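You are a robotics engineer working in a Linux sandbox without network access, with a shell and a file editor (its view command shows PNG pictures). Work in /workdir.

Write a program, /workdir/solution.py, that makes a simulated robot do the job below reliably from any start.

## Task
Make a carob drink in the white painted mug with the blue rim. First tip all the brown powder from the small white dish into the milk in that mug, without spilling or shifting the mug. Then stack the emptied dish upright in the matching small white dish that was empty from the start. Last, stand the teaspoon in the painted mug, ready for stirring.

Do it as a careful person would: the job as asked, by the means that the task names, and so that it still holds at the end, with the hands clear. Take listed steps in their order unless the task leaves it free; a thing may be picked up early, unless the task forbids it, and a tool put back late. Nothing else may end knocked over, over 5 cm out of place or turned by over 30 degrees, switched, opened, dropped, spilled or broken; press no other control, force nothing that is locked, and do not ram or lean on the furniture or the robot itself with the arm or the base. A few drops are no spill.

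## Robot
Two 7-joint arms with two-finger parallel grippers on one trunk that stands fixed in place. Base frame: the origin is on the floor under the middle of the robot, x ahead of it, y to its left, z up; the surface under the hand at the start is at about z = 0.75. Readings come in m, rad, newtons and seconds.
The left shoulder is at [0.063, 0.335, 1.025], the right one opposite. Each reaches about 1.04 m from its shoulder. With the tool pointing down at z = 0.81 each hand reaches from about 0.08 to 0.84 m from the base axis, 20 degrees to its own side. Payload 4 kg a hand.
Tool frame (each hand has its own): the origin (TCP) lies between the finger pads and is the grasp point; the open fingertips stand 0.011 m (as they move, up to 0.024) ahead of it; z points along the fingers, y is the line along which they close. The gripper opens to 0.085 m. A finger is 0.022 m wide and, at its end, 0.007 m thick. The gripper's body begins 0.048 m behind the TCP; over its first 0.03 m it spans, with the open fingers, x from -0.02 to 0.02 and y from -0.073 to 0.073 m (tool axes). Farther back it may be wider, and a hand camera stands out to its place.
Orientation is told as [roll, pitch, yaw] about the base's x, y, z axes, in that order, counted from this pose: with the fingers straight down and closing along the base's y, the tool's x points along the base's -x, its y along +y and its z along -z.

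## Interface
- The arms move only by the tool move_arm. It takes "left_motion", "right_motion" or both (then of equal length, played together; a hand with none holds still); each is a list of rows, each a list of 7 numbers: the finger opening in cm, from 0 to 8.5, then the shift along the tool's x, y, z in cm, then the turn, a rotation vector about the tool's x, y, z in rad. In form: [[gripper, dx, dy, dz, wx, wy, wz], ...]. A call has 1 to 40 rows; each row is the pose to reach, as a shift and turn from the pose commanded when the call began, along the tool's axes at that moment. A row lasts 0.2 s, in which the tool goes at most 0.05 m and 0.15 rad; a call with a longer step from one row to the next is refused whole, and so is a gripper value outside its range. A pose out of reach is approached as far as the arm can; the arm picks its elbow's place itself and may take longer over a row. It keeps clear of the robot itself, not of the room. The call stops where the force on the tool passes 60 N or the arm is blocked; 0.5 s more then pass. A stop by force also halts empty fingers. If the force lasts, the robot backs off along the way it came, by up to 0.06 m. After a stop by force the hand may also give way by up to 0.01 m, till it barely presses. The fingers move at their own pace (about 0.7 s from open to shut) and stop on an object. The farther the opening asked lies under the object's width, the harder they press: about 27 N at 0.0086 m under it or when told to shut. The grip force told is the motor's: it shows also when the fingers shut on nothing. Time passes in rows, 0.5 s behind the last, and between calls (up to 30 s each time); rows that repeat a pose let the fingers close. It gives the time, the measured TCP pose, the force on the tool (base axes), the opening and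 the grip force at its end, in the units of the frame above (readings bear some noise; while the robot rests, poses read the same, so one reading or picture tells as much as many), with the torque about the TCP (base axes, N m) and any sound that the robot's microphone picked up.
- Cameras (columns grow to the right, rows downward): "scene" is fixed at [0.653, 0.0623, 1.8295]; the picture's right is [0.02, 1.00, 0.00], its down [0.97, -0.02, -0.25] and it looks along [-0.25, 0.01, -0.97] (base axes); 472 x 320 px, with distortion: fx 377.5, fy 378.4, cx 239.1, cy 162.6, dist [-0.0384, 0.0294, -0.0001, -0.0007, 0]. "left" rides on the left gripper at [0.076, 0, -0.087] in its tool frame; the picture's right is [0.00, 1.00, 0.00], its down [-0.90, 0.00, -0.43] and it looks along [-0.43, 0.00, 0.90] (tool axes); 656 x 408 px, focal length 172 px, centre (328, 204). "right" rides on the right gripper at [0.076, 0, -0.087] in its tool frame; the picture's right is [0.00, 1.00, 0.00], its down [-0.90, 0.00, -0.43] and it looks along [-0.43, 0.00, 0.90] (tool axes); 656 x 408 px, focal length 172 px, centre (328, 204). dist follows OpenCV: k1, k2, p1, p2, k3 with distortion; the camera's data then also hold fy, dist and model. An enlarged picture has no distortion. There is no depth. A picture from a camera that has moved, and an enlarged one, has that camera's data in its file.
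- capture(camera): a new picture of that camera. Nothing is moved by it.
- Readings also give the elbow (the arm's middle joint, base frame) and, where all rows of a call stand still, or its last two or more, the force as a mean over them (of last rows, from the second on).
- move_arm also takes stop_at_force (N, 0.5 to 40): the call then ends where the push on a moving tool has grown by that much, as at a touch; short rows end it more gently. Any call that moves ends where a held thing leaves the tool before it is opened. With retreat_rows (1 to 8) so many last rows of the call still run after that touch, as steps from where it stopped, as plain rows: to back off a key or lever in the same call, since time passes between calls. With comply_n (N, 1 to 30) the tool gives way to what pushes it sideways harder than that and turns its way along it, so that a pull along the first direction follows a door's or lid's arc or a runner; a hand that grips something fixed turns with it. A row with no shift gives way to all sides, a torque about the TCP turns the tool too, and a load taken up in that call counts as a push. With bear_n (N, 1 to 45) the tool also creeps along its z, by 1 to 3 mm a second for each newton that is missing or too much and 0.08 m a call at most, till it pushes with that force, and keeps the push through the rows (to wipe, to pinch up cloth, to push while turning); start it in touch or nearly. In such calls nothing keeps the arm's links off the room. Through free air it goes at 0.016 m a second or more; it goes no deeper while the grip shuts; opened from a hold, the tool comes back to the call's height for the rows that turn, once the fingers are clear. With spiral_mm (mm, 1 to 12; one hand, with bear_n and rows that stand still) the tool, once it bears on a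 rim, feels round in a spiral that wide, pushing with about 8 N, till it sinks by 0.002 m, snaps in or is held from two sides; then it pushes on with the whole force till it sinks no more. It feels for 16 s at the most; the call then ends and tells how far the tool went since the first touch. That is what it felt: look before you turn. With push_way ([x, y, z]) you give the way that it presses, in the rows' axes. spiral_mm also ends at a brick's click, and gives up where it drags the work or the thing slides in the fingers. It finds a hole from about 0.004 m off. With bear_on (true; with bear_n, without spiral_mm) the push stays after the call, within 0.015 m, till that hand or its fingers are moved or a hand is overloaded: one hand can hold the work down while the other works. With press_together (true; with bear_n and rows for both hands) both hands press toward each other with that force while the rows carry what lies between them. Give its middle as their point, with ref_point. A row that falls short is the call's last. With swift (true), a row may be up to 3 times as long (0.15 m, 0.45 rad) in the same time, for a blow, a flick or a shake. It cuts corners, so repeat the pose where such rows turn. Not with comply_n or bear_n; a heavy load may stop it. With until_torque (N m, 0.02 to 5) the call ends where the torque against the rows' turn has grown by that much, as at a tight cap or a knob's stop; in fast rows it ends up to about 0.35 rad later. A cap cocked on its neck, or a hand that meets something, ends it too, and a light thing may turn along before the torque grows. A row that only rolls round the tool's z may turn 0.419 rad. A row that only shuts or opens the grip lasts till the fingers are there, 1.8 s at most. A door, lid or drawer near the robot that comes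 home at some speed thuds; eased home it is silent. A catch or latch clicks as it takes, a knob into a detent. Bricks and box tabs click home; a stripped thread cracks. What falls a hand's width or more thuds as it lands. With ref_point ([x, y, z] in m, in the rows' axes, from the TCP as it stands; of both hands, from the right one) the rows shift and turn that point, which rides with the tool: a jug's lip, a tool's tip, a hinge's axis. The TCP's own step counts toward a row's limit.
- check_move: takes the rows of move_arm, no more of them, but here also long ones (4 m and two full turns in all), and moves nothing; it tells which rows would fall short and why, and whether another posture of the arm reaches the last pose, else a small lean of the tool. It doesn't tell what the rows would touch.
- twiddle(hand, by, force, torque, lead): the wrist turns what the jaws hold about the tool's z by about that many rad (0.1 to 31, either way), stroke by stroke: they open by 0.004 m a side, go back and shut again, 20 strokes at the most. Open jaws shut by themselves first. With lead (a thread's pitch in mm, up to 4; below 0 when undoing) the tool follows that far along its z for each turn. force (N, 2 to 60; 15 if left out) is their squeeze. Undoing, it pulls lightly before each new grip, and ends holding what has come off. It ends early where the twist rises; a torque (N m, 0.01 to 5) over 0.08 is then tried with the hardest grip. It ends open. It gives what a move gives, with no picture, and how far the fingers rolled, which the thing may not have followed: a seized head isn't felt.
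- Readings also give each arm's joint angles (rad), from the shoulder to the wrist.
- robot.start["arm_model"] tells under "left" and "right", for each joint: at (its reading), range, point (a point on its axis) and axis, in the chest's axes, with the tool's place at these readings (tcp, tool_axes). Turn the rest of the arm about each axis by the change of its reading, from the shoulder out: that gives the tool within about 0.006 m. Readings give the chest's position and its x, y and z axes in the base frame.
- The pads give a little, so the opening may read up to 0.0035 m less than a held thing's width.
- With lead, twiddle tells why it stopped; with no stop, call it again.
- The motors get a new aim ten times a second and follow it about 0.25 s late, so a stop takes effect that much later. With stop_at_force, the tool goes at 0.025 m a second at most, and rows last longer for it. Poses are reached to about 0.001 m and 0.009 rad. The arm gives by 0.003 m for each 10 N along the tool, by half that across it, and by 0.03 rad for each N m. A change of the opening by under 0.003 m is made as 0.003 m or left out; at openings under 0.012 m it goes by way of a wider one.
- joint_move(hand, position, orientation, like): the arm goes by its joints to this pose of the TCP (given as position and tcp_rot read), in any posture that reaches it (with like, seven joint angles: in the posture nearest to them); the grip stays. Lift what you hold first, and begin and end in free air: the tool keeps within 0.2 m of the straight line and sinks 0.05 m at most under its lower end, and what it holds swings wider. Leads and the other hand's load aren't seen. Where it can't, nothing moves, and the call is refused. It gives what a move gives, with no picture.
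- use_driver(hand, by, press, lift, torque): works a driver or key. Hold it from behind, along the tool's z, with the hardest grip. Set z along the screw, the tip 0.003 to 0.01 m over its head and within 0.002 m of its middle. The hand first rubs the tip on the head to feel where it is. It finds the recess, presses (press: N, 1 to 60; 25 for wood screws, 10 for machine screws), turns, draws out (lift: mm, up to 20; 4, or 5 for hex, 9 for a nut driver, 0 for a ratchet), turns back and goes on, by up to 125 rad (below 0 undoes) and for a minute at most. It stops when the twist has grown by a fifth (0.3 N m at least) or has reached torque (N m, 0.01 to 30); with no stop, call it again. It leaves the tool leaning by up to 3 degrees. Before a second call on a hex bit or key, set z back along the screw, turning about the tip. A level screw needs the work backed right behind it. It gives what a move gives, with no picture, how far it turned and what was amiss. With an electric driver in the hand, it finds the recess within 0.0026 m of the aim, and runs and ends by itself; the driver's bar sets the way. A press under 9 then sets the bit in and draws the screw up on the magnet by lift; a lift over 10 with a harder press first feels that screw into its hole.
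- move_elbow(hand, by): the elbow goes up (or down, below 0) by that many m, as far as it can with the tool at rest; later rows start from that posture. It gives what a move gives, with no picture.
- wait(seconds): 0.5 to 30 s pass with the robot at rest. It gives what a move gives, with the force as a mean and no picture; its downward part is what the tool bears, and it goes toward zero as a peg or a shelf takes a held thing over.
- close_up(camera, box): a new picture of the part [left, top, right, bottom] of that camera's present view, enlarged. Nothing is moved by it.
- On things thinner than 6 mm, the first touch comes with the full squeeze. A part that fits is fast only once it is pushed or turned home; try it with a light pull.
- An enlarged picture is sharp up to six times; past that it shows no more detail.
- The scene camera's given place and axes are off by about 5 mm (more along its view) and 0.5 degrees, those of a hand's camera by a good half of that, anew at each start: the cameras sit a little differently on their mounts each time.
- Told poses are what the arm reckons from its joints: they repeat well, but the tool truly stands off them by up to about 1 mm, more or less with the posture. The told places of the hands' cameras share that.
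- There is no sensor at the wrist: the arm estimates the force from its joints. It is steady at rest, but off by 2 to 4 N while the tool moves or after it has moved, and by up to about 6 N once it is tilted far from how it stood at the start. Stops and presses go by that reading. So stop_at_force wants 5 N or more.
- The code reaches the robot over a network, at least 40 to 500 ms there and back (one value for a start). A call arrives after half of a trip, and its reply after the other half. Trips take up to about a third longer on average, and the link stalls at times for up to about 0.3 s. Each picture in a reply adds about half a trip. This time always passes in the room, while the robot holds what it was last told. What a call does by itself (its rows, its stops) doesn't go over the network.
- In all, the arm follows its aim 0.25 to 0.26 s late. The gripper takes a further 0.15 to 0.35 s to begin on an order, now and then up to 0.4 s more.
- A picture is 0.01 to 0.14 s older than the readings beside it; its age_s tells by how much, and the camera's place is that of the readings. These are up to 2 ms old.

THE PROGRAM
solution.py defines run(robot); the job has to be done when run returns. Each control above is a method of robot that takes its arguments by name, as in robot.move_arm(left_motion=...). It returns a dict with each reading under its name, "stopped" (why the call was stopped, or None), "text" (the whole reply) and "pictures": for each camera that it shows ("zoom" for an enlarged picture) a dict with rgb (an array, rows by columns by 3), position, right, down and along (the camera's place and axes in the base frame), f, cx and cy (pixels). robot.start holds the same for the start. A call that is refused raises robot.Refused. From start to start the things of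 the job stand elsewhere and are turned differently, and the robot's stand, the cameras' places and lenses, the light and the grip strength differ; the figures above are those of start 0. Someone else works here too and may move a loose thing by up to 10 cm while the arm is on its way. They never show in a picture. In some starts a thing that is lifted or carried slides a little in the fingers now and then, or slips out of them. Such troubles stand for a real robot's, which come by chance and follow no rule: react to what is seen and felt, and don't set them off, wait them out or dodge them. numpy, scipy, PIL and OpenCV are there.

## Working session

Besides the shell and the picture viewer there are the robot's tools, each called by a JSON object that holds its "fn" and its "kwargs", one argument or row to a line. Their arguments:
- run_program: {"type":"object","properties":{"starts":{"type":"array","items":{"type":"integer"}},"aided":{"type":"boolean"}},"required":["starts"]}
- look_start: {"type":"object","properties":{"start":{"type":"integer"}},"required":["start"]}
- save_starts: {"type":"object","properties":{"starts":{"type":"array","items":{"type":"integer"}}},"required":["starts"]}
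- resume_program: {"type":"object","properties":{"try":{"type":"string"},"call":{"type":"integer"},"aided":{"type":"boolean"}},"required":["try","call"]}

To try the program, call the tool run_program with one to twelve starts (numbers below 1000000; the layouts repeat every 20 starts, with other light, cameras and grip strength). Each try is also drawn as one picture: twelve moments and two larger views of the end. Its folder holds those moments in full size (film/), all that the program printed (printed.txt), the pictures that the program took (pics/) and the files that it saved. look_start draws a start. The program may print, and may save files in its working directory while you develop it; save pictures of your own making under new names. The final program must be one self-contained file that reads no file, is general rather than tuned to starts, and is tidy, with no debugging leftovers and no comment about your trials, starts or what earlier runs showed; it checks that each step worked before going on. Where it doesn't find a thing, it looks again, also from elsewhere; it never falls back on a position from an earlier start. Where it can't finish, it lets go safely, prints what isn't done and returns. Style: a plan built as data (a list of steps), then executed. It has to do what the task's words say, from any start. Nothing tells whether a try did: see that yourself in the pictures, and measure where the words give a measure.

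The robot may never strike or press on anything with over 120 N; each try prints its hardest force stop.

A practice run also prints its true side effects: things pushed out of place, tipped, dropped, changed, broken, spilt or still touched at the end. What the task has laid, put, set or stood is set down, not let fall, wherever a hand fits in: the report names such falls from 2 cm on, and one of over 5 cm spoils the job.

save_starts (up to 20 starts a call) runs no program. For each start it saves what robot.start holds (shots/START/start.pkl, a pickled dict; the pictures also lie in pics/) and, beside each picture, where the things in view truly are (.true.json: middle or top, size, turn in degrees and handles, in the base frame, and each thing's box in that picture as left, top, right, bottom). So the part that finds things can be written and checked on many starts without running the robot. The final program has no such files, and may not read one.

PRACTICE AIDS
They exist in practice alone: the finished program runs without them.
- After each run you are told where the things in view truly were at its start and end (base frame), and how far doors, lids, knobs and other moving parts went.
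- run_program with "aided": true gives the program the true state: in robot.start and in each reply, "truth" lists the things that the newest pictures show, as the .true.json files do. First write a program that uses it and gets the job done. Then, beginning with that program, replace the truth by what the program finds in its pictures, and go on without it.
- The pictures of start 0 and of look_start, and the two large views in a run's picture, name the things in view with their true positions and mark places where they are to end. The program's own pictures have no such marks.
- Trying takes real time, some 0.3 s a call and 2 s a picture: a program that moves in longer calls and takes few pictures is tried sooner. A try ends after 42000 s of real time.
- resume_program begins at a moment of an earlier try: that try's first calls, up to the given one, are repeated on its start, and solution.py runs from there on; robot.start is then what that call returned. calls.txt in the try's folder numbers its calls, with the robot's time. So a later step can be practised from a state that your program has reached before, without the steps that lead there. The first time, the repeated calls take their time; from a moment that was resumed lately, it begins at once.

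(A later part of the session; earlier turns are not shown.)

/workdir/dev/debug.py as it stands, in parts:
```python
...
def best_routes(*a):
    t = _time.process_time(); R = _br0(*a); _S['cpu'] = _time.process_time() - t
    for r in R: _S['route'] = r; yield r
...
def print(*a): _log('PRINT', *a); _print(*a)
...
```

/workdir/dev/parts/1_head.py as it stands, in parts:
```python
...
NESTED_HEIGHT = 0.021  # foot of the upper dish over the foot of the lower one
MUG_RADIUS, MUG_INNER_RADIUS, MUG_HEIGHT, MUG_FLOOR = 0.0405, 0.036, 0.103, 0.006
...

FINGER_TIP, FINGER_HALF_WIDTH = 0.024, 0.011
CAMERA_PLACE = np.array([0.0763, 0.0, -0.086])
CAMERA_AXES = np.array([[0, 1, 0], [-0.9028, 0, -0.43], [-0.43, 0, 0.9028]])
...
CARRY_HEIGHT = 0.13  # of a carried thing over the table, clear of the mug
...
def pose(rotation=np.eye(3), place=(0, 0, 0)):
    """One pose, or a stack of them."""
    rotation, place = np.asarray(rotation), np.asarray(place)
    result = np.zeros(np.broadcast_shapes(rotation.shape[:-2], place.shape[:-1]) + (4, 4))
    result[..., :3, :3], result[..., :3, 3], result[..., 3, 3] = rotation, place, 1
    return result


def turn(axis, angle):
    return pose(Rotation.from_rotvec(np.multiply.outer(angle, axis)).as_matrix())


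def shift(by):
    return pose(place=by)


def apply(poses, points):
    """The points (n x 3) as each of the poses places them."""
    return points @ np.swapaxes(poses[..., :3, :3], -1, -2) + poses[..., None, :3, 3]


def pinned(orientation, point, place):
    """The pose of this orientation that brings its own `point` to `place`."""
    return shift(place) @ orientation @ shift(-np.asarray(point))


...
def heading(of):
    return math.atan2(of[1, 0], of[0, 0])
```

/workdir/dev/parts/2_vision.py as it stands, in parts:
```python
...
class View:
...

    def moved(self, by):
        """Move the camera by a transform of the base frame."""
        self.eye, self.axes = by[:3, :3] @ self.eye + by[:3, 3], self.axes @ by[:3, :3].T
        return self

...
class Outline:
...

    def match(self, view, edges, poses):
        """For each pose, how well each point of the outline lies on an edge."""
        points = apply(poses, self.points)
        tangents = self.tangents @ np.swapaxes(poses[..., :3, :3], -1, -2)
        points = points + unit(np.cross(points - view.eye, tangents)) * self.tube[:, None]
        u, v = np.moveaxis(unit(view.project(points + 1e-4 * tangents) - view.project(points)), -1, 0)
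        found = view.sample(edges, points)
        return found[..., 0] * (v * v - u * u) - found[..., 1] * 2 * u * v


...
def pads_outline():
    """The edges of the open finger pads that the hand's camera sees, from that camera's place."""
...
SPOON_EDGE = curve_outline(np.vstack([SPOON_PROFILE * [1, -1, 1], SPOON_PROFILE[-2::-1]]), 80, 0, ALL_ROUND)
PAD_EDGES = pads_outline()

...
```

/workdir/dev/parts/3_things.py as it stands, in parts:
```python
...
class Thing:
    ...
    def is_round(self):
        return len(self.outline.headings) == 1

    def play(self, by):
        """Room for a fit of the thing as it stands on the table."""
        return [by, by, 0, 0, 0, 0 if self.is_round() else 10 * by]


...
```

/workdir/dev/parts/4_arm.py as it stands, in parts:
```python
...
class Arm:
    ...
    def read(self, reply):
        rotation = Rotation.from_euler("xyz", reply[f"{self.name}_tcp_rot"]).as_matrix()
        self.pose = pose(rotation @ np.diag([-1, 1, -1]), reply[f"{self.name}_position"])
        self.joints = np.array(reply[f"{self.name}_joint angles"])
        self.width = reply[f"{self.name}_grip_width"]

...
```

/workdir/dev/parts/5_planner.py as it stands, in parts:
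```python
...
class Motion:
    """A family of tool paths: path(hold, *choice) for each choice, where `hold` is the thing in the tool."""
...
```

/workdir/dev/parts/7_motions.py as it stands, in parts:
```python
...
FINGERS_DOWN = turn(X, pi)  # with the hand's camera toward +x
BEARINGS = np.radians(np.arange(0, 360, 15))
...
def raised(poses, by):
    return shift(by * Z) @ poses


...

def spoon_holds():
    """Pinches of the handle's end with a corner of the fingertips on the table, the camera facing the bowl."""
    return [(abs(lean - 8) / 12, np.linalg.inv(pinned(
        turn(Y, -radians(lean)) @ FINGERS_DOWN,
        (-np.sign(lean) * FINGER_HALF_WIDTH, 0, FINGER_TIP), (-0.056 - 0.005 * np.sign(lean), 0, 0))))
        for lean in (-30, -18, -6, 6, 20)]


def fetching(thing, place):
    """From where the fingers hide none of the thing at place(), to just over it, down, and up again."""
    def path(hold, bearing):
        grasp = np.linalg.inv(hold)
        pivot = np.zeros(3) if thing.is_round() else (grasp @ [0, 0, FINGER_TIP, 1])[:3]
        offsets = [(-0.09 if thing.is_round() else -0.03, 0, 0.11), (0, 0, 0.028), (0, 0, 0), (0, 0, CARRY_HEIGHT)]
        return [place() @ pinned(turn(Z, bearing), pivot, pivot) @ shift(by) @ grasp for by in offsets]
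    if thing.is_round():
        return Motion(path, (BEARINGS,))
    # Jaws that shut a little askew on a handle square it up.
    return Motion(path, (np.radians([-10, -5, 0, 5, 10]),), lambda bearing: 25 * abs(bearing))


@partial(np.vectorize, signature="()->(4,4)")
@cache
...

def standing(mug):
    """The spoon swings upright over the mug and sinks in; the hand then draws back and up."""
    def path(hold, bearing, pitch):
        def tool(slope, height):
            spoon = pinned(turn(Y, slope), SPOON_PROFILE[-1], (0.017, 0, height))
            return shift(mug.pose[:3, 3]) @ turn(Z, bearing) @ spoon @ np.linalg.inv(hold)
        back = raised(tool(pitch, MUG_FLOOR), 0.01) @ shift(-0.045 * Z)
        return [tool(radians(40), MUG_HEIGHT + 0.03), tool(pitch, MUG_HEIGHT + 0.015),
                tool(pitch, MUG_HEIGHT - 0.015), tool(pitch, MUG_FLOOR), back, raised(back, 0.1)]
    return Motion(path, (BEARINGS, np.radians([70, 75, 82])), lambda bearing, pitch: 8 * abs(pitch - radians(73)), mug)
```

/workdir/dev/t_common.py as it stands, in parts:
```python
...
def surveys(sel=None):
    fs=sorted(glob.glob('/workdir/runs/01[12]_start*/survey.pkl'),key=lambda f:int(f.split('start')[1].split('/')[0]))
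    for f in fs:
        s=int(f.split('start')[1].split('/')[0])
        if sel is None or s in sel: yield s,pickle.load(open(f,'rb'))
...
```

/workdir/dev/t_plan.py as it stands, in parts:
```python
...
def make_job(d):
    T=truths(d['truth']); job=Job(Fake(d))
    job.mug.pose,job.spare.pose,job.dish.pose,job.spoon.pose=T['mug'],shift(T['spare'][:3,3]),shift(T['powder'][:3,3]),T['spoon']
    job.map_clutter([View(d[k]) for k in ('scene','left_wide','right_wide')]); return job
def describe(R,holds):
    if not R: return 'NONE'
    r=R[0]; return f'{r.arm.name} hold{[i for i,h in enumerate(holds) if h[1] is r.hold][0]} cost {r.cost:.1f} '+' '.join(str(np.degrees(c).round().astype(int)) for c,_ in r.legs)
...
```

```bash
cd /workdir && cat dev/parts/8_* dev/debug.py dev/build.sh dev/lg.sh
```

```text
# ---------------------------------------------------------------------------- the steps

def calibrate(job):
    """Find how each hand's camera sits on its mount, from where it sees the finger pads."""
    for arm in job.arms:
        if arm.width < WIDE_OPEN - 0.001:
            arm.set_fingers(WIDE_OPEN)
        camera = arm.pose @ shift(CAMERA_PLACE)
        view = arm.camera.take(arm.camera.frame(apply(camera, PAD_EDGES.points), 0.008))
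        found = fit(view, PAD_EDGES, camera, [.0025, .0025, .003, .003, .003, .003], faint=0.03, pull=0.002)
        if found.score > 0.75:
            arm.camera.correction = shift(CAMERA_PLACE) @ np.linalg.inv(found.pose) @ arm.pose


def park(job, lookout=LOOKOUTS[0]):
    """Take the empty hands up and away from the things."""
    for arm in job.arms:
        motion = parking(arm, lookout)
        if not arm.held and max(apart(arm.pose, motion.path(None, 0)[0])) > 0.06:
            arm.rise_clear()
            begin(job, [arm], None, [(0, np.eye(4))], [motion])


def survey(job, wanted=None):
    """Find things, from other lookouts if need be, and map what else stands on the table."""
    missing = list(wanted or job.things)
    for lookout in LOOKOUTS:
        park(job, lookout)
        views = {camera: job.look(camera, OVERVIEW if camera.arm and not camera.arm.held else None)
                 for camera in job.cameras}
        missing = [thing for thing in missing if not job.find(thing, views)]
        if not missing:
            if not any(arm.held for arm in job.arms):
                job.map_clutter(list(views.values()))
            return park(job)
    raise Setback(f"the {missing[0].name} is not to be seen")


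def grip_and_lift(job, arm, thing, hold, widths):
    arm.set_fingers(0)
    if not widths[0] < arm.width < widths[1]:
        arm.let_go()
        raise Setback(f"the fingers missed the {thing.name}")
    arm.held, arm.hold, thing.home = thing, hold, thing.pose
    arm.rise(0.015)
    job.check_hold(arm)
    arm.rise_clear()


def close_in(job, thing, holds, later):
    """Bring the best hand just over a thing, watching it. Gives the arm, the hold and the pose to grip at."""
    motion = fetching(thing, lambda: thing.pose)
    arm, hold, choice = begin(job, job.arms, thing, holds, [motion, *later])
    job.confirm(arm, thing)
    arm.follow([motion.path(hold, *choice)[1]], CARRYING)
    job.confirm(arm, thing)
    return arm, hold, motion.path(hold, *choice)[2]


def take_dish(job):
    arm, hold, grasp = close_in(job, job.dish, dish_holds(), [pouring(job.mug), stacking(job.spare)])
    arm.follow([grasp], GENTLE)
    grip_and_lift(job, arm, job.dish, hold, (0.003, 0.012))


def take_spoon(job):
    arm, hold, grasp = close_in(job, job.spoon, spoon_holds(), [standing(job.mug)])
    arm.follow([raised(grasp, 0.004)], GENTLE)
    if not arm.touch_down(0.014):
        raise Setback("the fingers did not meet the table")
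    arm.rise(0.0003)
    grip_and_lift(job, arm, job.spoon, hold, (0.005, 0.013))


def powder_left(job, arm):
    """The area of powder that the hand's camera sees in the dish that it holds."""
    view = job.look_at(arm.camera, job.dish, job.dish.pose, margin=0.005)
    mouth = grid([-0.04] * 2, [0.04] * 2, 0.0005, DISH_HEIGHT)
    inside = (np.hypot(mouth[..., 0], mouth[..., 1]) < 0.04) & (view.sample(view.clear, apply(job.dish.pose, mouth)) > 0.99)
    colour = view.sample(view.redness(job.mug.pose[:3, 3]), apply(job.dish.pose, mouth))[inside]
    return (colour > np.percentile(colour, 30) + BROWN).sum() * 0.0005 ** 2


def pour(job):
    arm = job.holder(job.dish)
    job.check_hold(arm)
    _, _, (bearing, lip, farthest) = begin(job, [arm], job.dish, [(0, arm.hold)], [pouring(job.mug), stacking(job.spare)])

    def tip_to(tilt, pace):
        now = math.acos(np.clip(job.dish.pose[2, 2], -1, 1))
        tilts = np.linspace(now, tilt, 2 + int(abs(tilt - now) / (0.95 * pace[1])))[1:]
        arm.follow([pouring_pose(job.mug, arm.hold, bearing, lip, each) for each in tilts], pace)

    try:
        for tilt in np.radians([40, 65]):
            job.check_hold(arm)
            tip_to(tilt, GENTLE)
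            job.confirm(arm, job.mug)
        for _ in range(3):
            tip_to(farthest, POURING)
            job.robot.wait(seconds=1)
            if powder_left(job, arm) < SPECK:
                break
            tip_to(farthest - radians(25), CARRYING)
        else:
            raise Setback("powder clings to the dish")
        job.dish.looks_right = white_rim
    finally:
        if arm.held:
            tip_to(0, CARRYING)
    arm.rise_clear()


def stack(job):
    arm, motion = job.holder(job.dish), stacking(job.spare)
    _, _, choice = begin(job, [arm], job.dish, [(0, arm.hold)], [motion])
    for stage in (1, 2):
        job.check_hold(arm)
        job.confirm(arm, job.spare)
        arm.follow([motion.path(arm.hold, *choice)[stage]], CARRYING)
    if not arm.touch_down(0.021):
        raise Moved(job.spare)
    arm.let_go()
    arm.rise(0.04)
    nested = raised(job.spare.pose, NESTED_HEIGHT)
    seen = job.examine(arm.camera, job.dish, nested, [.004, .004, .002, .04, .04, 0])
    if seen is None:
        raise Setback("the dish did not stay on the other one")
    job.dish.pose = seen
    if math.dist(seen[:2, 3], nested[:2, 3]) > 0.007 or seen[2, 2] < math.cos(radians(6)):
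        raise Setback("the dish sits askew in the other one")


def stand_spoon(job):
    arm, motion = job.holder(job.spoon), standing(job.mug)
    _, _, choice = begin(job, [arm], job.spoon, [(0, arm.hold)], [motion])
    job.check_hold(arm)
    job.confirm(arm, job.mug)
    arm.follow(motion.path(arm.hold, *choice)[1:3], GENTLE)
    job.confirm(arm, job.mug)
    *_, bottom, back, clear = motion.path(arm.hold, *choice)
    arm.follow([raised(bottom, 0.012)], GENTLE)
    arm.touch_down(0.018)
    arm.let_go()
    arm.follow([back, clear], GENTLE)


@dataclass
class Step:
    what: str
    action: callable
    needs: callable = None  # the step that puts the right thing in a hand, should the hands be empty


PLAN = [
    Step("calibrate the hand cameras", calibrate),
    Step("find the mug, the dishes and the teaspoon", survey),
    Step("pick up the dish of powder", take_dish),
    Step("tip the powder into the mug", pour, needs=take_dish),
    Step("stack the emptied dish in the other one", stack, needs=take_dish),
    Step("clear the hands from the dishes", park),
    Step("pick up the teaspoon", take_spoon),
    Step("stand the teaspoon in the mug", stand_spoon, needs=take_spoon),
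    Step("clear the hands from the mug", park),
]


def recover(job, setback):
    """Get clear, and look for whatever may no longer be where it was."""
    for arm in job.arms:
        arm.rise_clear()
    if isinstance(setback, Moved):
        survey(job, [setback.thing])


def run(robot):
    job = Job(robot)
    for number, step in enumerate(PLAN):
        setback = None
        for _ in range(ATTEMPTS):
            try:
                if setback:
                    recover(job, setback)
                if step.needs and not any(arm.held for arm in job.arms):
                    step.needs(job)
                step.action(job)
                break
            except (Setback, robot.Refused) as error:
                setback = error
                print(f"{step.what}: {error}")
        else:
            print("Not done: " + "; ".join(step.what for step in PLAN[number:]))
            return


# ======================= dev-only instrumentation
import time as _time, traceback as _tb
np.set_printoptions(precision=3, suppress=True, linewidth=200)
_L = []; _S = {'truth': [], 't': 0, 'tiles': [], 'fit': None}
def _log(*a): _L.append(f"{_S['t']:6.1f} " + ' '.join(str(x) for x in a))
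class _Spy:
    def __init__(s, r): s._r = r; s.start = r.start; s.Refused = r.Refused; s.n = 0
    def __getattr__(s, k):
        f = getattr(s._r, k)
        def g(**kw):
            r = f(**kw); s.n += 1; _S['n'] = s.n; _S['r'] = r
            _S['truth'] = r.get('truth', _S['truth']); _S['t'] = r.get('time_s', _S['t'])
            if k == 'check_move' and 'fall short' in r['text']: _log('CHECK', r['text'][:200].replace('\n', ' '))
            if k == 'move_arm':
                ex = [l for l in r['text'].split('\n') if not l.startswith(('left_', 'right_', 'time_s', 'chest', 'left joints', 'right joints'))]
                h = 'left' if 'left_motion' in kw else 'right'
                if ex: _log(f'#{s.n}', 'EXTRA', ' '.join(ex)[:110], r[h + '_position'], 'F', r[h + '_force'], 'w', r[h + '_grip_width'])
            return r
        return g
def _err(thing, P):
    nm = {'painted mug': 'painted mug', 'teaspoon': 'teaspoon'}.get(thing.name, 'small dish'); out = []
    for t in _S['truth']:
        if t['name'] != nm: continue
        c = np.array(t['centre'], float); y = radians(t['yaw'])
        if nm == 'painted mug': c -= 0.0185 * np.array([math.cos(y), math.sin(y), 0])
        e = (P @ [0, 0, {'painted mug': .051, 'teaspoon': .007}.get(nm, .013), 1])[:3] - c
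        out.append((np.linalg.norm(e), f"err {(e*1000).round(1)} tilt {math.degrees(math.acos(min(1,P[2,2]))):.1f}/{t['tilt']}"))
    return min(out)[1] if out else f"at {P[:3,3]} tilt {math.degrees(math.acos(min(1,P[2,2]))):.1f}"
_fit0 = fit
def fit(view, outline, *a, **k):
    f = _fit0(view, outline, *a, **k); _S['fit'] = (view, outline, f); _S['args'] = (a, k); return f
_D = []
def _keep(kind, thing, arm):
    v, o, f = _S['fit']; d = dict(v.__dict__); d['log'] = np.clip(np.exp(v.log) - 16, 0, 255).round().astype(np.uint8); d['clear'] = np.packbits(v.clear > .5)
    if _S['truth']: _D.append(dict(kind=kind, name=thing.name, view=d, args=_S['args'], truth=_S['truth'], n=_S['n'], pose=f.pose, tool=arm and arm.pose, hold=arm and arm.hold))
def _tile(label, view=None):
    v, o, f = _S['fit']; im = np.clip(np.exp((view or v).log) - 16, 0, 255).astype(np.uint8)
    im[(view or v).clear < .5, 2] = 140
    if view is None:
        for u in v.project(apply(f.pose, o.points)): cv2.circle(im, tuple(int(x) for x in np.clip(u, -99, 9999).round()), 1, (255, 0, 0), -1)
    im = cv2.resize(im, (328, 204), interpolation=cv2.INTER_AREA); cv2.putText(im, f"#{_S['n']} {label}", (2, 12), 0, .42, (0, 160, 0), 1, cv2.LINE_AA); _S['tiles'].append(im)
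_ex0 = Job.examine
def _ex(s, camera, thing, guess, play):
    P = _ex0(s, camera, thing, guess, play); f = _S['fit'][2]; _keep('see', thing, camera.arm)
    _log(f"#{_S['n']} see {thing.name} by {camera.name}: {'ok' if P is not None else 'NO'} {f.score:.2f}/{f.seen:.2f} d={apart(f.pose,guess)[0]*1000:.1f}", _err(thing, f.pose)); _tile(f'{thing.name} {f.score:.2f}/{f.seen:.2f}'); return P
Job.examine = _ex
_ch0 = Job.check_hold
def _ch(s, arm):
    h = arm.hold; t = arm.held
    try: return _ch0(s, arm)
    finally:
        _keep('hold', t, arm); f = _S['fit'][2]; d, w = difference(h, np.linalg.inv(arm.pose) @ f.pose)
        _log(f"#{_S['n']} hold {f.score:.2f}/{f.seen:.2f} w={arm.width} d={(d*1000).round(1)} r={np.degrees(w).round(1)}", _err(t, f.pose)); _tile(f'hold {f.score:.2f}/{f.seen:.2f}')
Job.check_hold = _ch
_cf0 = Arm.can_follow; _br0 = best_routes; _b0 = begin
def best_routes(*a):
    t = _time.process_time(); R = _br0(*a); _S['cpu'] = _time.process_time() - t
    for r in R: _S['route'] = r; yield r
def begin(job, arms, thing, holds, motions):
    out = _b0(job, arms, thing, holds, motions); r = _S['route']
    _log(f"#{_S['n']} ROUTE", thing and thing.name, r.arm.name, f'hold{[i for i,h in enumerate(holds) if h[1] is r.hold][0]} cost {r.cost:.1f}', *[np.degrees(c).round().astype(int) for c, _ in r.legs], f"{_S['cpu']:.0f}s q", r.arm.joints.round(2)); return out
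_lk0 = Job.look
def _lk(s, *a, **k): _S['view'] = _lk0(s, *a, **k); return _S['view']
Job.look = _lk
def _watch(name, label):
    f0 = globals().get(name)
    def f(*a, **k):
        v = f0(*a, **k); _log(f"#{_S['n']}", name, label(v)); _tile(f'{name} {label(v)}', _S['view']); return v
    if f0: globals()[name] = f
_watch('powder_left', lambda v: f'{v*1e6:.1f}mm2')
_watch('spoon_in_mug', str)
_print = print
def print(*a): _log('PRINT', *a); _print(*a)
_run0 = run
def run(robot):
    try: _run0(_Spy(robot))
    except Exception: _print(_tb.format_exc()[-900:])
    finally:
        open('log.txt', 'w').write('\n'.join(_L) + '\n'); T = _S['tiles'][-40:]
        if _D: import pickle; pickle.dump(_D, open('fits.pkl', 'wb'))
        if T:
            T += [np.zeros_like(T[0])] * (-len(T) % 5)
            cv2.imwrite('looks.png', np.vstack([np.hstack(T[i:i+5]) for i in range(0, len(T), 5)])[..., ::-1])
#!/bin/sh
cd /workdir; cat dev/parts/*.py > solution.py
[ -n "$1" ] && cat dev/$1.py >> solution.py
python3 -m py_compile solution.py && wc -l solution.py
#!/bin/sh
# lg.sh RUN [from-pattern]
awk "/${2:-.}/{f=1} f" /workdir/runs/$1/log.txt | sed -E 's/stopped in row//; s/the force on the tool changed by as much as was asked; the commanded pose now ?l?/TOUCH/; s/; the commanded pose is now the measured one//; s/  +/ /g; s/painted //; s/ hand\)/)/' | cut -c1-170
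```

```bash
cd /workdir && ls runs/015_start15 runs/014_start15; for r in 015_start15 014_start15 014_start12 014_start1 014_start17; do echo "== $r"; cut -c1-200 runs/$r/printed.txt | tail -12; done; cat dev/exp_slip.py | tail -30
```

```text
runs/014_start15:
calls.txt
film
film.png
fits.pkl
log.txt
looks.png
pics
printed.txt
solution.py

runs/015_start15:
calls.txt
film
film.png
pics
printed.txt
solution.py
== 015_start15
t0 z0.774 [ 5 -1 17] tilt1 w0.0068 | t29 z0.909 [ 5  0 18] tilt2 w0.0068 | t31 z0.908 [-27   4 151] tilt13 w0.0
t0 z0.774 [ 5  0 17] tilt12 w0.0068 | t6 z0.859 [-45  -1 101] tilt176 w0.0
== 014_start15
stand the teaspoon in the mug: the teaspoon slipped out of the fingers
stand the teaspoon in the mug: no clear way is within reach
stand the teaspoon in the mug: no clear way is within reach
stand the teaspoon in the mug: no clear way is within reach
stand the teaspoon in the mug: no clear way is within reach
Not done: stand the teaspoon in the mug; clear the hands from the mug
== 014_start12
pick up the teaspoon: the teaspoon is no longer where it was
pick up the teaspoon: the fingers missed the teaspoon
pick up the teaspoon: the fingers missed the teaspoon
pick up the teaspoon: the teaspoon slipped out of the fingers
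pick up the teaspoon: the teaspoon is no longer where it was
Not done: pick up the teaspoon; stand the teaspoon in the mug; clear the hands from the mug
== 014_start1
tip the powder into the mug: powder clings to the dish
pick up the teaspoon: the teaspoon slipped out of the fingers
pick up the teaspoon: the teaspoon is no longer where it was
pick up the teaspoon: the teaspoon slipped out of the fingers
pick up the teaspoon: the fingers missed the teaspoon
pick up the teaspoon: the fingers missed the teaspoon
Not done: pick up the teaspoon; stand the teaspoon in the mug; clear the hands from the mug
== 014_start17
pick up the teaspoon: the teaspoon slipped out of the fingers
pick up the teaspoon: no clear way is within reach
pick up the teaspoon: the teaspoon is no longer where it was
stand the teaspoon in the mug: the painted mug is no longer where it was
clear the hands from the mug: no clear way is within reach
clear the hands from the mug: no clear way is within reach
clear the hands from the mug: no clear way is within reach
clear the hands from the mug: no clear way is within reach
clear the hands from the mug: no clear way is within reach
Not done: clear the hands from the mug

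def run(robot):
    job = Job(robot); park(job)
    def truth():
        r = robot.wait(seconds=0.5); t = [t for t in r['truth'] if t['name'] == 'teaspoon'][0]; return t, r['time_s']
    robot.capture(camera='scene'); t, _ = truth()
    job.spoon.pose = shift([*t['centre'][:2], .75]) @ turn(Z, radians(t['yaw']))
    holds = [(0, np.linalg.inv(pinned(turn(Z, a) @ FINGERS_DOWN, (0, 0, FINGER_TIP), (GX, 0, 0)))) for a in (0, pi)]
    for attempt in range(3):
        m = fetching(job.spoon, lambda: job.spoon.pose)
        arm, hold, ch = begin(job, job.arms[1:], job.spoon, holds, [m])
        for _ in range(2):
            arm.follow([m.path(hold, *ch)[1]]); t, _ = truth(); job.spoon.pose = shift([*t['centre'][:2], .75]) @ turn(Z, radians(t['yaw']))
        arm.follow([m.path(hold, *ch)[1], raised(m.path(hold, *ch)[2], .004)], GENTLE); arm.touch_down(.014); arm.rise(.0003); arm.set_fingers(0)
        out = []; last = None; t0 = None
        moves = [shift(0 * Z), shift(.015 * Z), shift(.03 * Z), shift(.04 * Z), shift(.05 * Z)] + [shift(.05 * Y), shift(-.05 * Y)] * 8
        for M in moves:
            arm.follow([M @ arm.pose], CARRYING); t, now = truth(); t0 = t0 or now
            p = (np.linalg.inv(arm.pose) @ [*t['centre'], 1])[:3] * 1000
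            if last is None or np.linalg.norm(p - last) > 1.5: out.append(f"t{now-t0:.0f} z{arm.pose[2,3]:.3f} {p.round().astype(int)} tilt{t['tilt']} w{arm.width}"); last = p
            if arm.width < .001: break
        print(' | '.join(out))
        if arm.width > .001 or t['tilt'] > 90: break
        job.spoon.pose = shift([*t['centre'][:2], .75]) @ turn(Z, radians(t['yaw']))
GX = -0.005
```

```bash
cd /workdir && cat dev/t_common.py; cat dev/t_plan.py; cat dev/par.sh; ls dev
```

```text
import glob,pickle,sys,time
for f in sorted(glob.glob('/workdir/dev/parts/*.py')): exec(compile(open(f).read(),f,'exec'))
from PIL import Image
np.set_printoptions(precision=4,suppress=True,linewidth=200)
def surveys(sel=None):
    fs=sorted(glob.glob('/workdir/runs/01[12]_start*/survey.pkl'),key=lambda f:int(f.split('start')[1].split('/')[0]))
    for f in fs:
        s=int(f.split('start')[1].split('/')[0])
        if sel is None or s in sel: yield s,pickle.load(open(f,'rb'))
def truths(T):
    d=[t for t in T if t['name']=='small dish']; o={}
    P=lambda t: shift([*t['centre'][:2],0.75])@turn(Z,radians(t['yaw']))
    o['powder'],o['spare']=P(d[0]),P(d[1])
    o['mug']=P([t for t in T if t['name']=='painted mug'][0])@shift([-0.0185,0,0]); o['spoon']=P([t for t in T if t['name']=='teaspoon'][0])
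    return o
def tool_of(v):
    R=v.axes.T@CAMERA_AXES; R=Rotation.from_matrix(R).as_matrix()
    return pose(R,v.eye-R@CAMERA_PLACE)
def mount_of(pic):
    v=View(pic); T=tool_of(v); C=T@shift(CAMERA_PLACE)
    f=fit(v,PAD_EDGES,C,[.0025,.0025,.003,.003,.003,.003],faint=0.03,pull=0.002)
    return np.linalg.inv(T)@f.pose@shift(-CAMERA_PLACE),f.score   # where the tool seems to be, in the told tool frame
def corrected(pic,M):
    v=View(pic); T=tool_of(v); return v.moved(T@np.linalg.inv(M)@np.linalg.inv(T))
import json
def load(p):
    p=p.replace('.png',''); j=json.load(open(p+'.json')); j['rgb']=np.array(Image.open(p+'.png').convert('RGB')); return j
def unroll(v,rgb,P,z=0.0245,r0=.030,r1=.050):
    r,a=np.meshgrid(np.arange(r1,r0,-.0001),np.arange(0,2*pi,2*pi/720),indexing='ij')
    return v.sample(rgb,apply(P,np.stack([r*np.cos(a),r*np.sin(a),0*r+z],-1).reshape(-1,3)).reshape(*r.shape,3)).copy()
exec(open('/workdir/dev/t_common.py').read())
class Fake:
    def __init__(s,d): s.start=dict(d['state'],arm_model=d['arm_model'],pictures={k:d[k] for k in('left','right','scene')})
def make_job(d):
    T=truths(d['truth']); job=Job(Fake(d))
    job.mug.pose,job.spare.pose,job.dish.pose,job.spoon.pose=T['mug'],shift(T['spare'][:3,3]),shift(T['powder'][:3,3]),T['spoon']
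    job.map_clutter([View(d[k]) for k in ('scene','left_wide','right_wide')]); return job
def describe(R,holds):
    if not R: return 'NONE'
    r=R[0]; return f'{r.arm.name} hold{[i for i,h in enumerate(holds) if h[1] is r.hold][0]} cost {r.cost:.1f} '+' '.join(str(np.degrees(c).round().astype(int)) for c,_ in r.legs)
if __name__=='__main__':
  for s,d in surveys([int(a) for a in sys.argv[1:]]):
    job=make_job(d); t=time.time(); H=dish_holds()
    R=best_routes(job,job.arms,job.dish,H,[fetching(job.dish,lambda:job.dish.pose),pouring(job.mug),stacking(job.spare)])
    line=f'{s:2d} dish {describe(R,H)} {time.time()-t:.0f}s'; t=time.time(); H=spoon_holds(); job.dish.pose=raised(job.spare.pose,NESTED_HEIGHT)
    R=best_routes(job,job.arms,job.spoon,H,[fetching(job.spoon,lambda:job.spoon.pose),standing(job.mug)])
    print(line,f'| spoon {describe(R,H)} {time.time()-t:.0f}s',flush=True)
#!/bin/sh
export OMP_NUM_THREADS=1 OPENBLAS_NUM_THREADS=1
python3 $1 0 1 2 3 4 5 6 7 8 9 > /tmp/a.txt 2>&1 &
python3 $1 10 11 12 13 14 15 16 17 18 19 > /tmp/b.txt 2>&1; wait; cat /tmp/a.txt /tmp/b.txt
base.py
build.sh
collect.py
debug.py
debug_truth.py
exp_slip.py
geo.py
kin_test.py
lg.sh
mont.py
par.sh
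parts
t_cal.py
t_cal2.py
t_cand.py
t_col.py
t_common.py
t_fit.py
t_map.py
t_plan.py
t_search.py
```

```bash
cd /workdir && for r in runs/015_*; do echo "== $r"; cut -c1-600 $r/printed.txt | tail -12; done; for s in 1 18 3 13; do echo "== $s"; dev/lg.sh 014_start$s "ROUTE teaspoon" | grep -v CHECK | head -22; done
```

```text
== runs/015_start1
t0 z0.774 [ 6  0 17] tilt0 w0.0067
== runs/015_start15
t0 z0.774 [ 5 -1 17] tilt1 w0.0068 | t29 z0.909 [ 5  0 18] tilt2 w0.0068 | t31 z0.908 [-27   4 151] tilt13 w0.0
t0 z0.774 [ 5  0 17] tilt12 w0.0068 | t6 z0.859 [-45  -1 101] tilt176 w0.0
== runs/015_start17
t0 z0.775 [-6 -1 18] tilt4 w0.0069 | t10 z0.909 [-5 -2 17] tilt3 w0.0069 | t12 z0.910 [-5  0 18] tilt3 w0.0069
== runs/015_start18
t0 z0.774 [-5  0 18] tilt16 w0.0068 | t23 z0.908 [-5  0 16] tilt16 w0.0068 | t26 z0.909 [-5  0 17] tilt16 w0.0068 | t39 z0.907 [-5 -1 16] tilt16 w0.0068 | t42 z0.908 [-4  0 17] tilt16 w0.0068 | t44 z0.908 [-5  0 17] tilt16 w0.0068
== 1
 160.4 #77 ROUTE teaspoon right hold4 cost 2.2 [0] [150 75] 1s q [ 0.2 0.82 0.6 1.32 -0.76 1.36 2.26]
 160.4 #78 see teaspoon by right: ok 0.78/1.00 d=1.8 err [-0.7 0.8 0. ] tilt 0.0/0
 162.7 #80 see teaspoon by right: ok 0.74/1.00 d=4.7 err [3.8 2.2 0. ] tilt 0.0/0
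 167.7 #82 EXTRA 10 (right): TOUCH [0.6067, -0.257, 0.7763] F [-0.5, -1.6, 2.5] w 0.0221
 171.7 #86 hold 0.84/0.89 w=0.0091 d=[-0.2 -4.1 1. ] r=[-0. -0.3 -3.1] err [-0.5 1.6 -0.7] tilt 1.5/2
 174.0 #87 EXTRA 5 (right): the held thing left the tool [0.6061, -0.2573, 0.9] F [-1.5, -1.5, 1.5] w 0.0
 174.0 PRINT pick up the teaspoon: the teaspoon slipped out of the fingers
 177.6 #89 ROUTE None right hold0 cost 0.5 [0] 0s q [-0.02 -0.22 0.85 2.15 -0.76 1.1 1.74]
 177.6 #93 see teaspoon by right: ok 0.68/1.00 d=3.0 err [1.1 0.4 0. ] tilt 0.0/5
 187.6 #95 ROUTE teaspoon right hold4 cost 2.2 [0] [150 75] 1s q [ 0.24 0.72 0.62 1.54 -0.83 1.16 2. ]
 187.6 #96 see teaspoon by right: ok 0.80/1.00 d=1.9 err [-0.1 1.9 0. ] tilt 0.0/5
 190.2 #98 see teaspoon by right: NO 0.11/0.96 d=10.4 err [ -3.3 -102. 0. ] tilt 0.0/5
 190.2 PRINT pick up the teaspoon: the teaspoon is no longer where it was
 196.7 #101 ROUTE None right hold0 cost 0.4 [0] 0s q [ 0.02 -0.24 0.88 2.15 -0.74 1.08 1.72]
 196.7 #105 see teaspoon by right: ok 0.73/1.00 d=0.6 err [-1.4 0.7 0. ] tilt 0.0/5
 206.7 #107 ROUTE teaspoon right hold4 cost 4.0 [0] [150 75] 1s q [ 0.41 0.74 0.6 1.49 -0.84 1.12 1.85]
 206.7 #108 see teaspoon by right: ok 0.77/1.00 d=1.0 err [-0.5 1. 0. ] tilt 0.0/5
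 209.1 #110 see teaspoon by right: ok 0.75/1.00 d=1.9 err [1.4 1.1 0. ] tilt 0.0/5
 213.5 #112 EXTRA 7 (right): TOUCH [0.6149, -0.1625, 0.7764] F [-0.6, -1.2, 4.3] w 0.0221
 217.4 #116 hold 0.73/0.88 w=0.0091 d=[-0.8 -2. 1.9] r=[ 0.7 1. -0.7] err [-0.1 1.3 -1.2] tilt 1.3/5
 219.7 #117 EXTRA 4 (right): the held thing left the tool [0.614, -0.162, 0.8829] F [-0.2, -0.5, 1.2] w 0.0
 219.7 PRINT pick up the teaspoon: the teaspoon slipped out of the fingers
== 18
 124.7 #63 ROUTE teaspoon right hold2 cost 9.3 [0] [180 75] 1s q [ 0.21 0.9 -0.23 1.01 0.2 1.16 3.01]
 124.7 #64 see teaspoon by right: ok 0.69/1.00 d=6.3 err [ 3.2 -0.7 0. ] tilt 0.0/0
 127.1 #66 see teaspoon by right: ok 0.77/0.92 d=4.0 err [-0.7 -1.5 0. ] tilt 0.0/0
 131.9 #68 EXTRA 9 (right): TOUCH [0.6565, -0.1426, 0.7753] F [-0.5, 0.4, 2.1] w 0.0216
 135.8 #72 hold 0.85/0.78 w=0.0088 d=[-0.6 0.6 1.4] r=[-0.6 2. 0.4] err [-0.1 -0.6 -1.1] tilt 1.9/0
 142.8 #75 ROUTE teaspoon right hold0 cost 3.8 [165 75] 0s q [0.86 1.24 0.05 0.25 0.72 1.3 1.96]
 142.8 #76 hold 0.79/0.78 w=0.0088 d=[-0.4 -0.4 3. ] r=[-0.1 -1.9 -0.2] err [ 3.9 -1.8 -2.4] tilt 42.0/42
 142.8 #77 see mug by right: NO 0.89/0.30 d=3.6 err [ 3.2 -0.2 0. ] tilt 0.0/0
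 142.8 PRINT stand the teaspoon in the mug: the mug is no longer where it was
 142.8 #81 see mug by left: ok 0.99/0.87 d=1.5 err [-0.6 3.2 0. ] tilt 0.0/0
 150.0 #83 ROUTE teaspoon right hold0 cost 3.2 [180 75] 0s q [ 0.82 1.08 -0.01 0.59 0.72 1. 2.06]
 150.0 #84 hold 0.77/0.83 w=0.0088 d=[-0.1 -1.1 -0.9] r=[1.4 0.6 0.4] err [ 2.6 -1.3 -1.6] tilt 39.7/41
 150.0 #85 see mug by right: ok 0.92/0.31 d=5.1 err [ 3.3 -0.1 0. ] tilt 0.0/0
 152.9 #86 EXTRA 4 (right): the held thing left the tool [0.7242, 0.1654, 0.9865] F [0.6, -0.2, 2.7] w 0.0
 152.9 PRINT stand the teaspoon in the mug: the teaspoon slipped out of the fingers
 159.0 #88 ROUTE None right hold0 cost 1.0 [0] 0s q [ 0.65 -0.61 1.08 2.15 -0.22 0.8 1.11]
 159.0 #92 see teaspoon by right: NO 0.60/1.00 d=3.1 err [-96.3 288.3 -97. ] tilt 0.0/16
 159.0 #93 see teaspoon by left: NO 0.56/1.00 d=4.6 err [-85.5 292.2 -97. ] tilt 0.0/16
 159.0 #94 see teaspoon by right: ok 0.63/1.00 d=1.7 err [-138.5 282.6 -97. ] tilt 0.0/16
 170.9 #96 ROUTE teaspoon left hold1 cost 58.6 [0] [240 75] 1s q [-0.18 0.75 0.09 1.32 0.01 1.38 0.23]
 170.9 #97 see teaspoon by left: ok 0.69/0.80 d=8.2 err [-144.9 287.7 -97. ] tilt 0.0/16
 173.3 #99 see teaspoon by left: ok 0.64/0.90 d=0.5 err [-144.4 287.5 -97. ] tilt 0.0/16
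== 3
 114.2 #56 ROUTE teaspoon right hold3 cost 6.7 [0] [285 75] 1s q [-0.12 0.62 -0.25 1.57 0.15 0.87 0.12]
 114.2 #57 see teaspoon by right: ok 0.79/1.00 d=2.8 err [-0.5 -0. 0. ] tilt 0.0/0
 116.2 #59 see teaspoon by right: ok 0.80/1.00 d=1.0 err [ 0.5 -0.1 0. ] tilt 0.0/0
 120.7 #61 EXTRA 11 (right): TOUCH [0.618, -0.29, 0.7751] F [1.0, 0.1, 1.4] w 0.0218
 124.8 #65 hold 0.76/0.90 w=0.0094 d=[ 0.3 -0.1 1.5] r=[0.3 0.4 1.3] err [ 1.4 0.6 -1.8] tilt 0.2/0
 132.9 #68 ROUTE teaspoon right hold0 cost 1.6 [270 75] 0s q [ 0. 0.36 -0.09 1.85 -0.7 1. -1.22]
 132.9 #69 hold 0.76/0.89 w=0.0094 d=[0.2 0.1 3.5] r=[-0.1 -2.7 0. ] err [ 0. 2.2 -5.1] tilt 42.9/41
 132.9 #70 see mug by right: ok 0.99/0.47 d=1.3 err [0.7 1.2 0. ] tilt 0.0/0
 137.0 #72 see mug by right: ok 0.87/0.82 d=2.7 err [0.5 3.9 0. ] tilt 0.0/0
 144.8 #74 EXTRA 23 (right): TOUCH [0.4583, -0.1899, 0.8776] F [2.7, -1.1, -0.1] w 0.0094
 155.5 #78 ROUTE None right hold0 cost 0.5 [0] 0s q [-0.89 -0.11 0.14 2.14 -0.89 1.25 1.91]
== 13
 102.9 #56 ROUTE teaspoon right hold4 cost 2.2 [0] [150 75] 1s q [-0.22 0.88 -0.09 1.07 -0.26 1.34 2.05]
 102.9 #57 see teaspoon by right: NO 0.57/1.00 d=2.9 err [6.4 2.7 0. ] tilt 0.0/0
 102.9 PRINT pick up the teaspoon: the teaspoon is no longer where it was
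 107.5 #60 ROUTE None right hold0 cost 0.4 [0] 0s q [-0.88 -0.12 0.15 2.14 -0.88 1.25 1.9 ]
 107.5 #64 see teaspoon by right: ok 0.67/1.00 d=3.8 err [4.8 0.2 0. ] tilt 0.0/0
 115.8 #66 ROUTE teaspoon right hold4 cost 2.2 [0] [150 75] 1s q [-0.21 0.89 -0.09 1.06 -0.25 1.35 2.05]
 115.8 #67 see teaspoon by right: ok 0.75/1.00 d=6.2 err [-1.4 0.6 0. ] tilt 0.0/0
 117.7 #69 see teaspoon by right: ok 0.67/1.00 d=4.7 err [2.5 3.3 0. ] tilt 0.0/0
 121.8 #71 EXTRA 10 (right): TOUCH [0.6296, -0.3048, 0.7764] F [-1.5, -0.1, 0.8] w 0.0221
 125.2 #75 hold 0.82/0.90 w=0.0092 d=[-1.8 -4. 0.7] r=[ 1.1 -0.5 -2.3] err [-1. 0.5 -0.6] tilt 0.4/1
 132.0 #78 ROUTE teaspoon right hold0 cost 0.7 [150 75] 0s q [0.8 0.82 0.01 0.88 0.32 1.34 1.73]
 132.0 #79 hold 0.89/0.89 w=0.0092 d=[ 0.5 -0.1 0.5] r=[-0. 0.6 -0.6] err [-0.3 -0.6 -2.7] tilt 39.4/40
 132.0 #80 see mug by right: ok 0.75/0.83 d=3.5 err [ 1.9 -2.3 0. ] tilt 0.0/0
 135.9 #82 see mug by right: ok 0.97/0.85 d=2.3 err [ 0. -1. 0.] tilt 0.0/0
 143.5 #84 EXTRA 23 (right): TOUCH [0.52, 0.1015, 0.8826] F [-0.6, 1.6, 3.5] w 0.0092
 153.3 #88 ROUTE None right hold0 cost 0.8 [0] 0s q [ 0.94 -0.9 0.95 2.15 0.35 0.83 0.47]
```

```bash
cd /workdir
python3 - <<'E'
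import re
p='dev/parts/7_motions.py'; s=open(p).read()
a=s.index('def spoon_holds'); b=s.index('@partial(np.vectorize')
s=s[:a]+'''def spoon_holds():
    """Pinches of the handle where it rises off the table, with the fingertips flat on the table."""
    return [(0, np.linalg.inv(pinned(turn(Z, facing) @ FINGERS_DOWN, (0, 0, FINGER_TIP), (-0.042, 0, 0))))
            for facing in (0, pi)]


def fetching(thing):
    """From where the fingers hide none of the thing, to just over it, down, and up again."""
    def path(hold, bearing):
        grasp = np.linalg.inv(hold)
        pivot = np.zeros(3) if thing.is_round() else (grasp @ [0, 0, FINGER_TIP, 1])[:3]
        aside = -0.09 if thing.is_round() else -pivot[0] - 0.045 * grasp[0, 0]
        offsets = [(aside, 0, 0.11), (0, 0, 0.028), (0, 0, 0), (0, 0, CARRY_HEIGHT)]
        return [thing.pose @ pinned(turn(Z, bearing), pivot, pivot) @ shift(by) @ grasp for by in offsets]
    if thing.is_round():
        return Motion(path, (BEARINGS,))
    # Jaws that shut a little askew on a handle square it up.
    return Motion(path, (np.radians([-8, 0, 8]),), lambda bearing: 25 * abs(bearing))


'''+s[b:]
a=s.index('def standing')
s=s[:a]+'''def standing(mug, spoon):
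    """From beside the mug, with the mug in view, the spoon swings upright and sinks in; the hand draws back."""
    def path(hold, bearing, side):
        def tool(slope, tip):
            return shift(mug.pose[:3, 3]) @ turn(Z, bearing) @ pinned(turn(Y, slope), spoon.tip(), tip) @ grasp
        grasp = np.linalg.inv(hold)
        level = tool(0, (0.112 - 0.05 * grasp[0, 0], 0, CARRY_HEIGHT + 0.025))
        deep = tool(SPOON_SLOPE, (0.02, 0, MUG_FLOOR + 0.012))
        back = deep @ shift(-0.045 * Z)
        return [level @ shift(np.multiply.outer(0.075 * side, Y)), tool(SPOON_SLOPE / 2, (0.04, 0, MUG_HEIGHT + 0.035)),
                tool(SPOON_SLOPE, (0.006, 0, MUG_HEIGHT + 0.02)), deep, back, raised(back, 0.1)]
    return Motion(path, (BEARINGS, (1, -1)), target=mug)


'''
open(p,'w').write(s)
p='dev/parts/1_head.py'; s=open(p).read()
s=s.replace("\nFINGER_TIP, FINGER_HALF_WIDTH","SPOON_SLOPE = radians(70)  # as it is set into the mug\n\nFINGER_TIP, FINGER_HALF_WIDTH",1)
open(p,'w').write(s)
p='dev/parts/2_vision.py'; s=open(p).read()
s=s.replace("PAD_EDGES = pads_outline()","OVERTURNED_SPOON_EDGE = SPOON_EDGE.moved(shift(0.015 * Z) @ turn(Y, radians(3.7)) @ turn(X, pi))\nPAD_EDGES = pads_outline()")
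s=s.replace('''    def match(self, view, edges, poses):''','''    def moved(self, by):
        return replace(self, points=apply(by, self.points), tangents=self.tangents @ by[:3, :3].T)

    def match(self, view, edges, poses):''')
open(p,'w').write(s)
p='dev/parts/3_things.py'; s=open(p).read()
s=s.replace('''    def play(self, by):''','''    def tip(self):
        return self.outline.points[self.outline.points[:, 0].argmax()] * [1, 0, 1]

    def play(self, by):''')
open(p,'w').write(s)
p='dev/parts/8_steps.py'; s=open(p).read()
s=s.replace("fetching(thing, lambda: thing.pose)","fetching(thing)").replace("standing(job.mug)","standing(job.mug, job.spoon)")
open(p,'w').write(s)
p='dev/t_plan.py'; s=open(p).read()
s=s.replace(",lambda:job.dish.pose","").replace(",lambda:job.spoon.pose","").replace("standing(job.mug)","standing(job.mug,job.spoon)")
open(p,'w').write(s)
E
cat > dev/t_spoonplan.py <<'E'
exec(open('/workdir/dev/t_plan.py').read().split("if __name__")[0])
for s,d in surveys([int(a) for a in sys.argv[1:]]):
    job=make_job(d); job.dish.pose=raised(job.spare.pose,NESTED_HEIGHT); H=spoon_holds(); line=f'{s:2d}'
    for h in H:
        t=time.time(); R=best_routes(job,job.arms,job.spoon,[h],[fetching(job.spoon),standing(job.mug,job.spoon)])
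        line+=f' | {describe(R,H)}'
    print(line, f'{time.time()-t:.0f}s',job.spoon.pose[:2,3].round(2),round(math.degrees(heading(job.spoon.pose))),job.mug.pose[:2,3].round(2),flush=True)
E
dev/par.sh dev/t_spoonplan.py
```

```text
 0 | left hold0 cost 3.2 [0] [210 -57] | right hold1 cost 2.2 [0] [300 -57] 0s [ 0.46 -0.19] -92 [0.5  0.02]
 1 | right hold0 cost 2.3 [0] [135 -57] | right hold1 cost 3.6 [0] [135  57] 0s [ 0.6 -0.2] 100 [0.56 0.01]
 2 | right hold0 cost 2.2 [0] [150 -57] | right hold1 cost 3.1 [0] [150  57] 0s [ 0.59 -0.24] 121 [0.57 0.09]
 3 | right hold0 cost 6.2 [0] [285 -57] | right hold1 cost 15.6 [-8] [285 -57] 0s [ 0.67 -0.28] 17 [ 0.46 -0.19]
 4 | right hold0 cost 2.9 [0] [300  57] | right hold1 cost 2.3 [0] [300 -57] 0s [ 0.59 -0.26] -19 [0.52 0.07]
 5 | right hold0 cost 2.9 [0] [300 -57] | right hold1 cost 6.2 [0] [165 -57] 0s [ 0.56 -0.19] 8 [ 0.41 -0.02]
 6 | right hold0 cost 2.6 [0] [135 -57] | left hold1 cost 3.2 [0] [60 57] 0s [ 0.41 -0.15] 92 [ 0.54 -0.08]
 7 | right hold0 cost 8.3 [0] [300  57] | right hold1 cost 2.5 [0] [300 -57] 0s [ 0.45 -0.34] -151 [0.48 0.07]
 8 | right hold0 cost 3.8 [0] [300  57] | NONE 0s [ 0.76 -0.14] -42 [ 0.5  -0.09]
 9 | left hold0 cost 2.7 [0] [225  57] | right hold1 cost 2.8 [0] [285 -57] 0s [0.43 0.09] -79 [0.57 0.03]
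10 | NONE | NONE 0s [ 0.8  -0.22] 161 [ 0.77 -0.11]
11 | left hold0 cost 4.7 [0] [225  57] | left hold1 cost 3.4 [0] [210 -57] 1s [ 0.35 -0.12] 36 [ 0.56 -0.06]
12 | right hold0 cost 12.6 [0] [165 -57] | right hold1 cost 2.6 [0] [105 -57] 0s [ 0.69 -0.3 ] -180 [ 0.53 -0.17]
13 | right hold0 cost 2.2 [0] [150 -57] | right hold1 cost 3.2 [0] [150  57] 0s [ 0.61 -0.25] 106 [0.52 0.1 ]
14 | right hold0 cost 2.3 [0] [135 -57] | right hold1 cost 2.7 [0] [285 -57] 0s [ 0.57 -0.38] 153 [ 0.55 -0.04]
15 | right hold0 cost 2.8 [0] [285 -57] | right hold1 cost 11.6 [8] [300 -57] 0s [ 0.68 -0.11] 37 [ 0.5  -0.01]
16 | right hold0 cost 2.2 [0] [135 -57] | right hold1 cost 3.3 [0] [150  57] 0s [ 0.59 -0.15] 147 [0.55 0.01]
17 | right hold0 cost 4.2 [0] [300  57] | right hold1 cost 2.6 [0] [300 -57] 0s [ 0.72 -0.28] -145 [0.57 0.16]
18 | NONE | right hold1 cost 8.2 [0] [180  57] 0s [ 0.6  -0.16] -164 [0.68 0.16]
19 | right hold0 cost 9.7 [0] [135 -57] | right hold1 cost 8.1 [0] [135  57] 0s [ 0.45 -0.39] -122 [ 0.67 -0.02]
```

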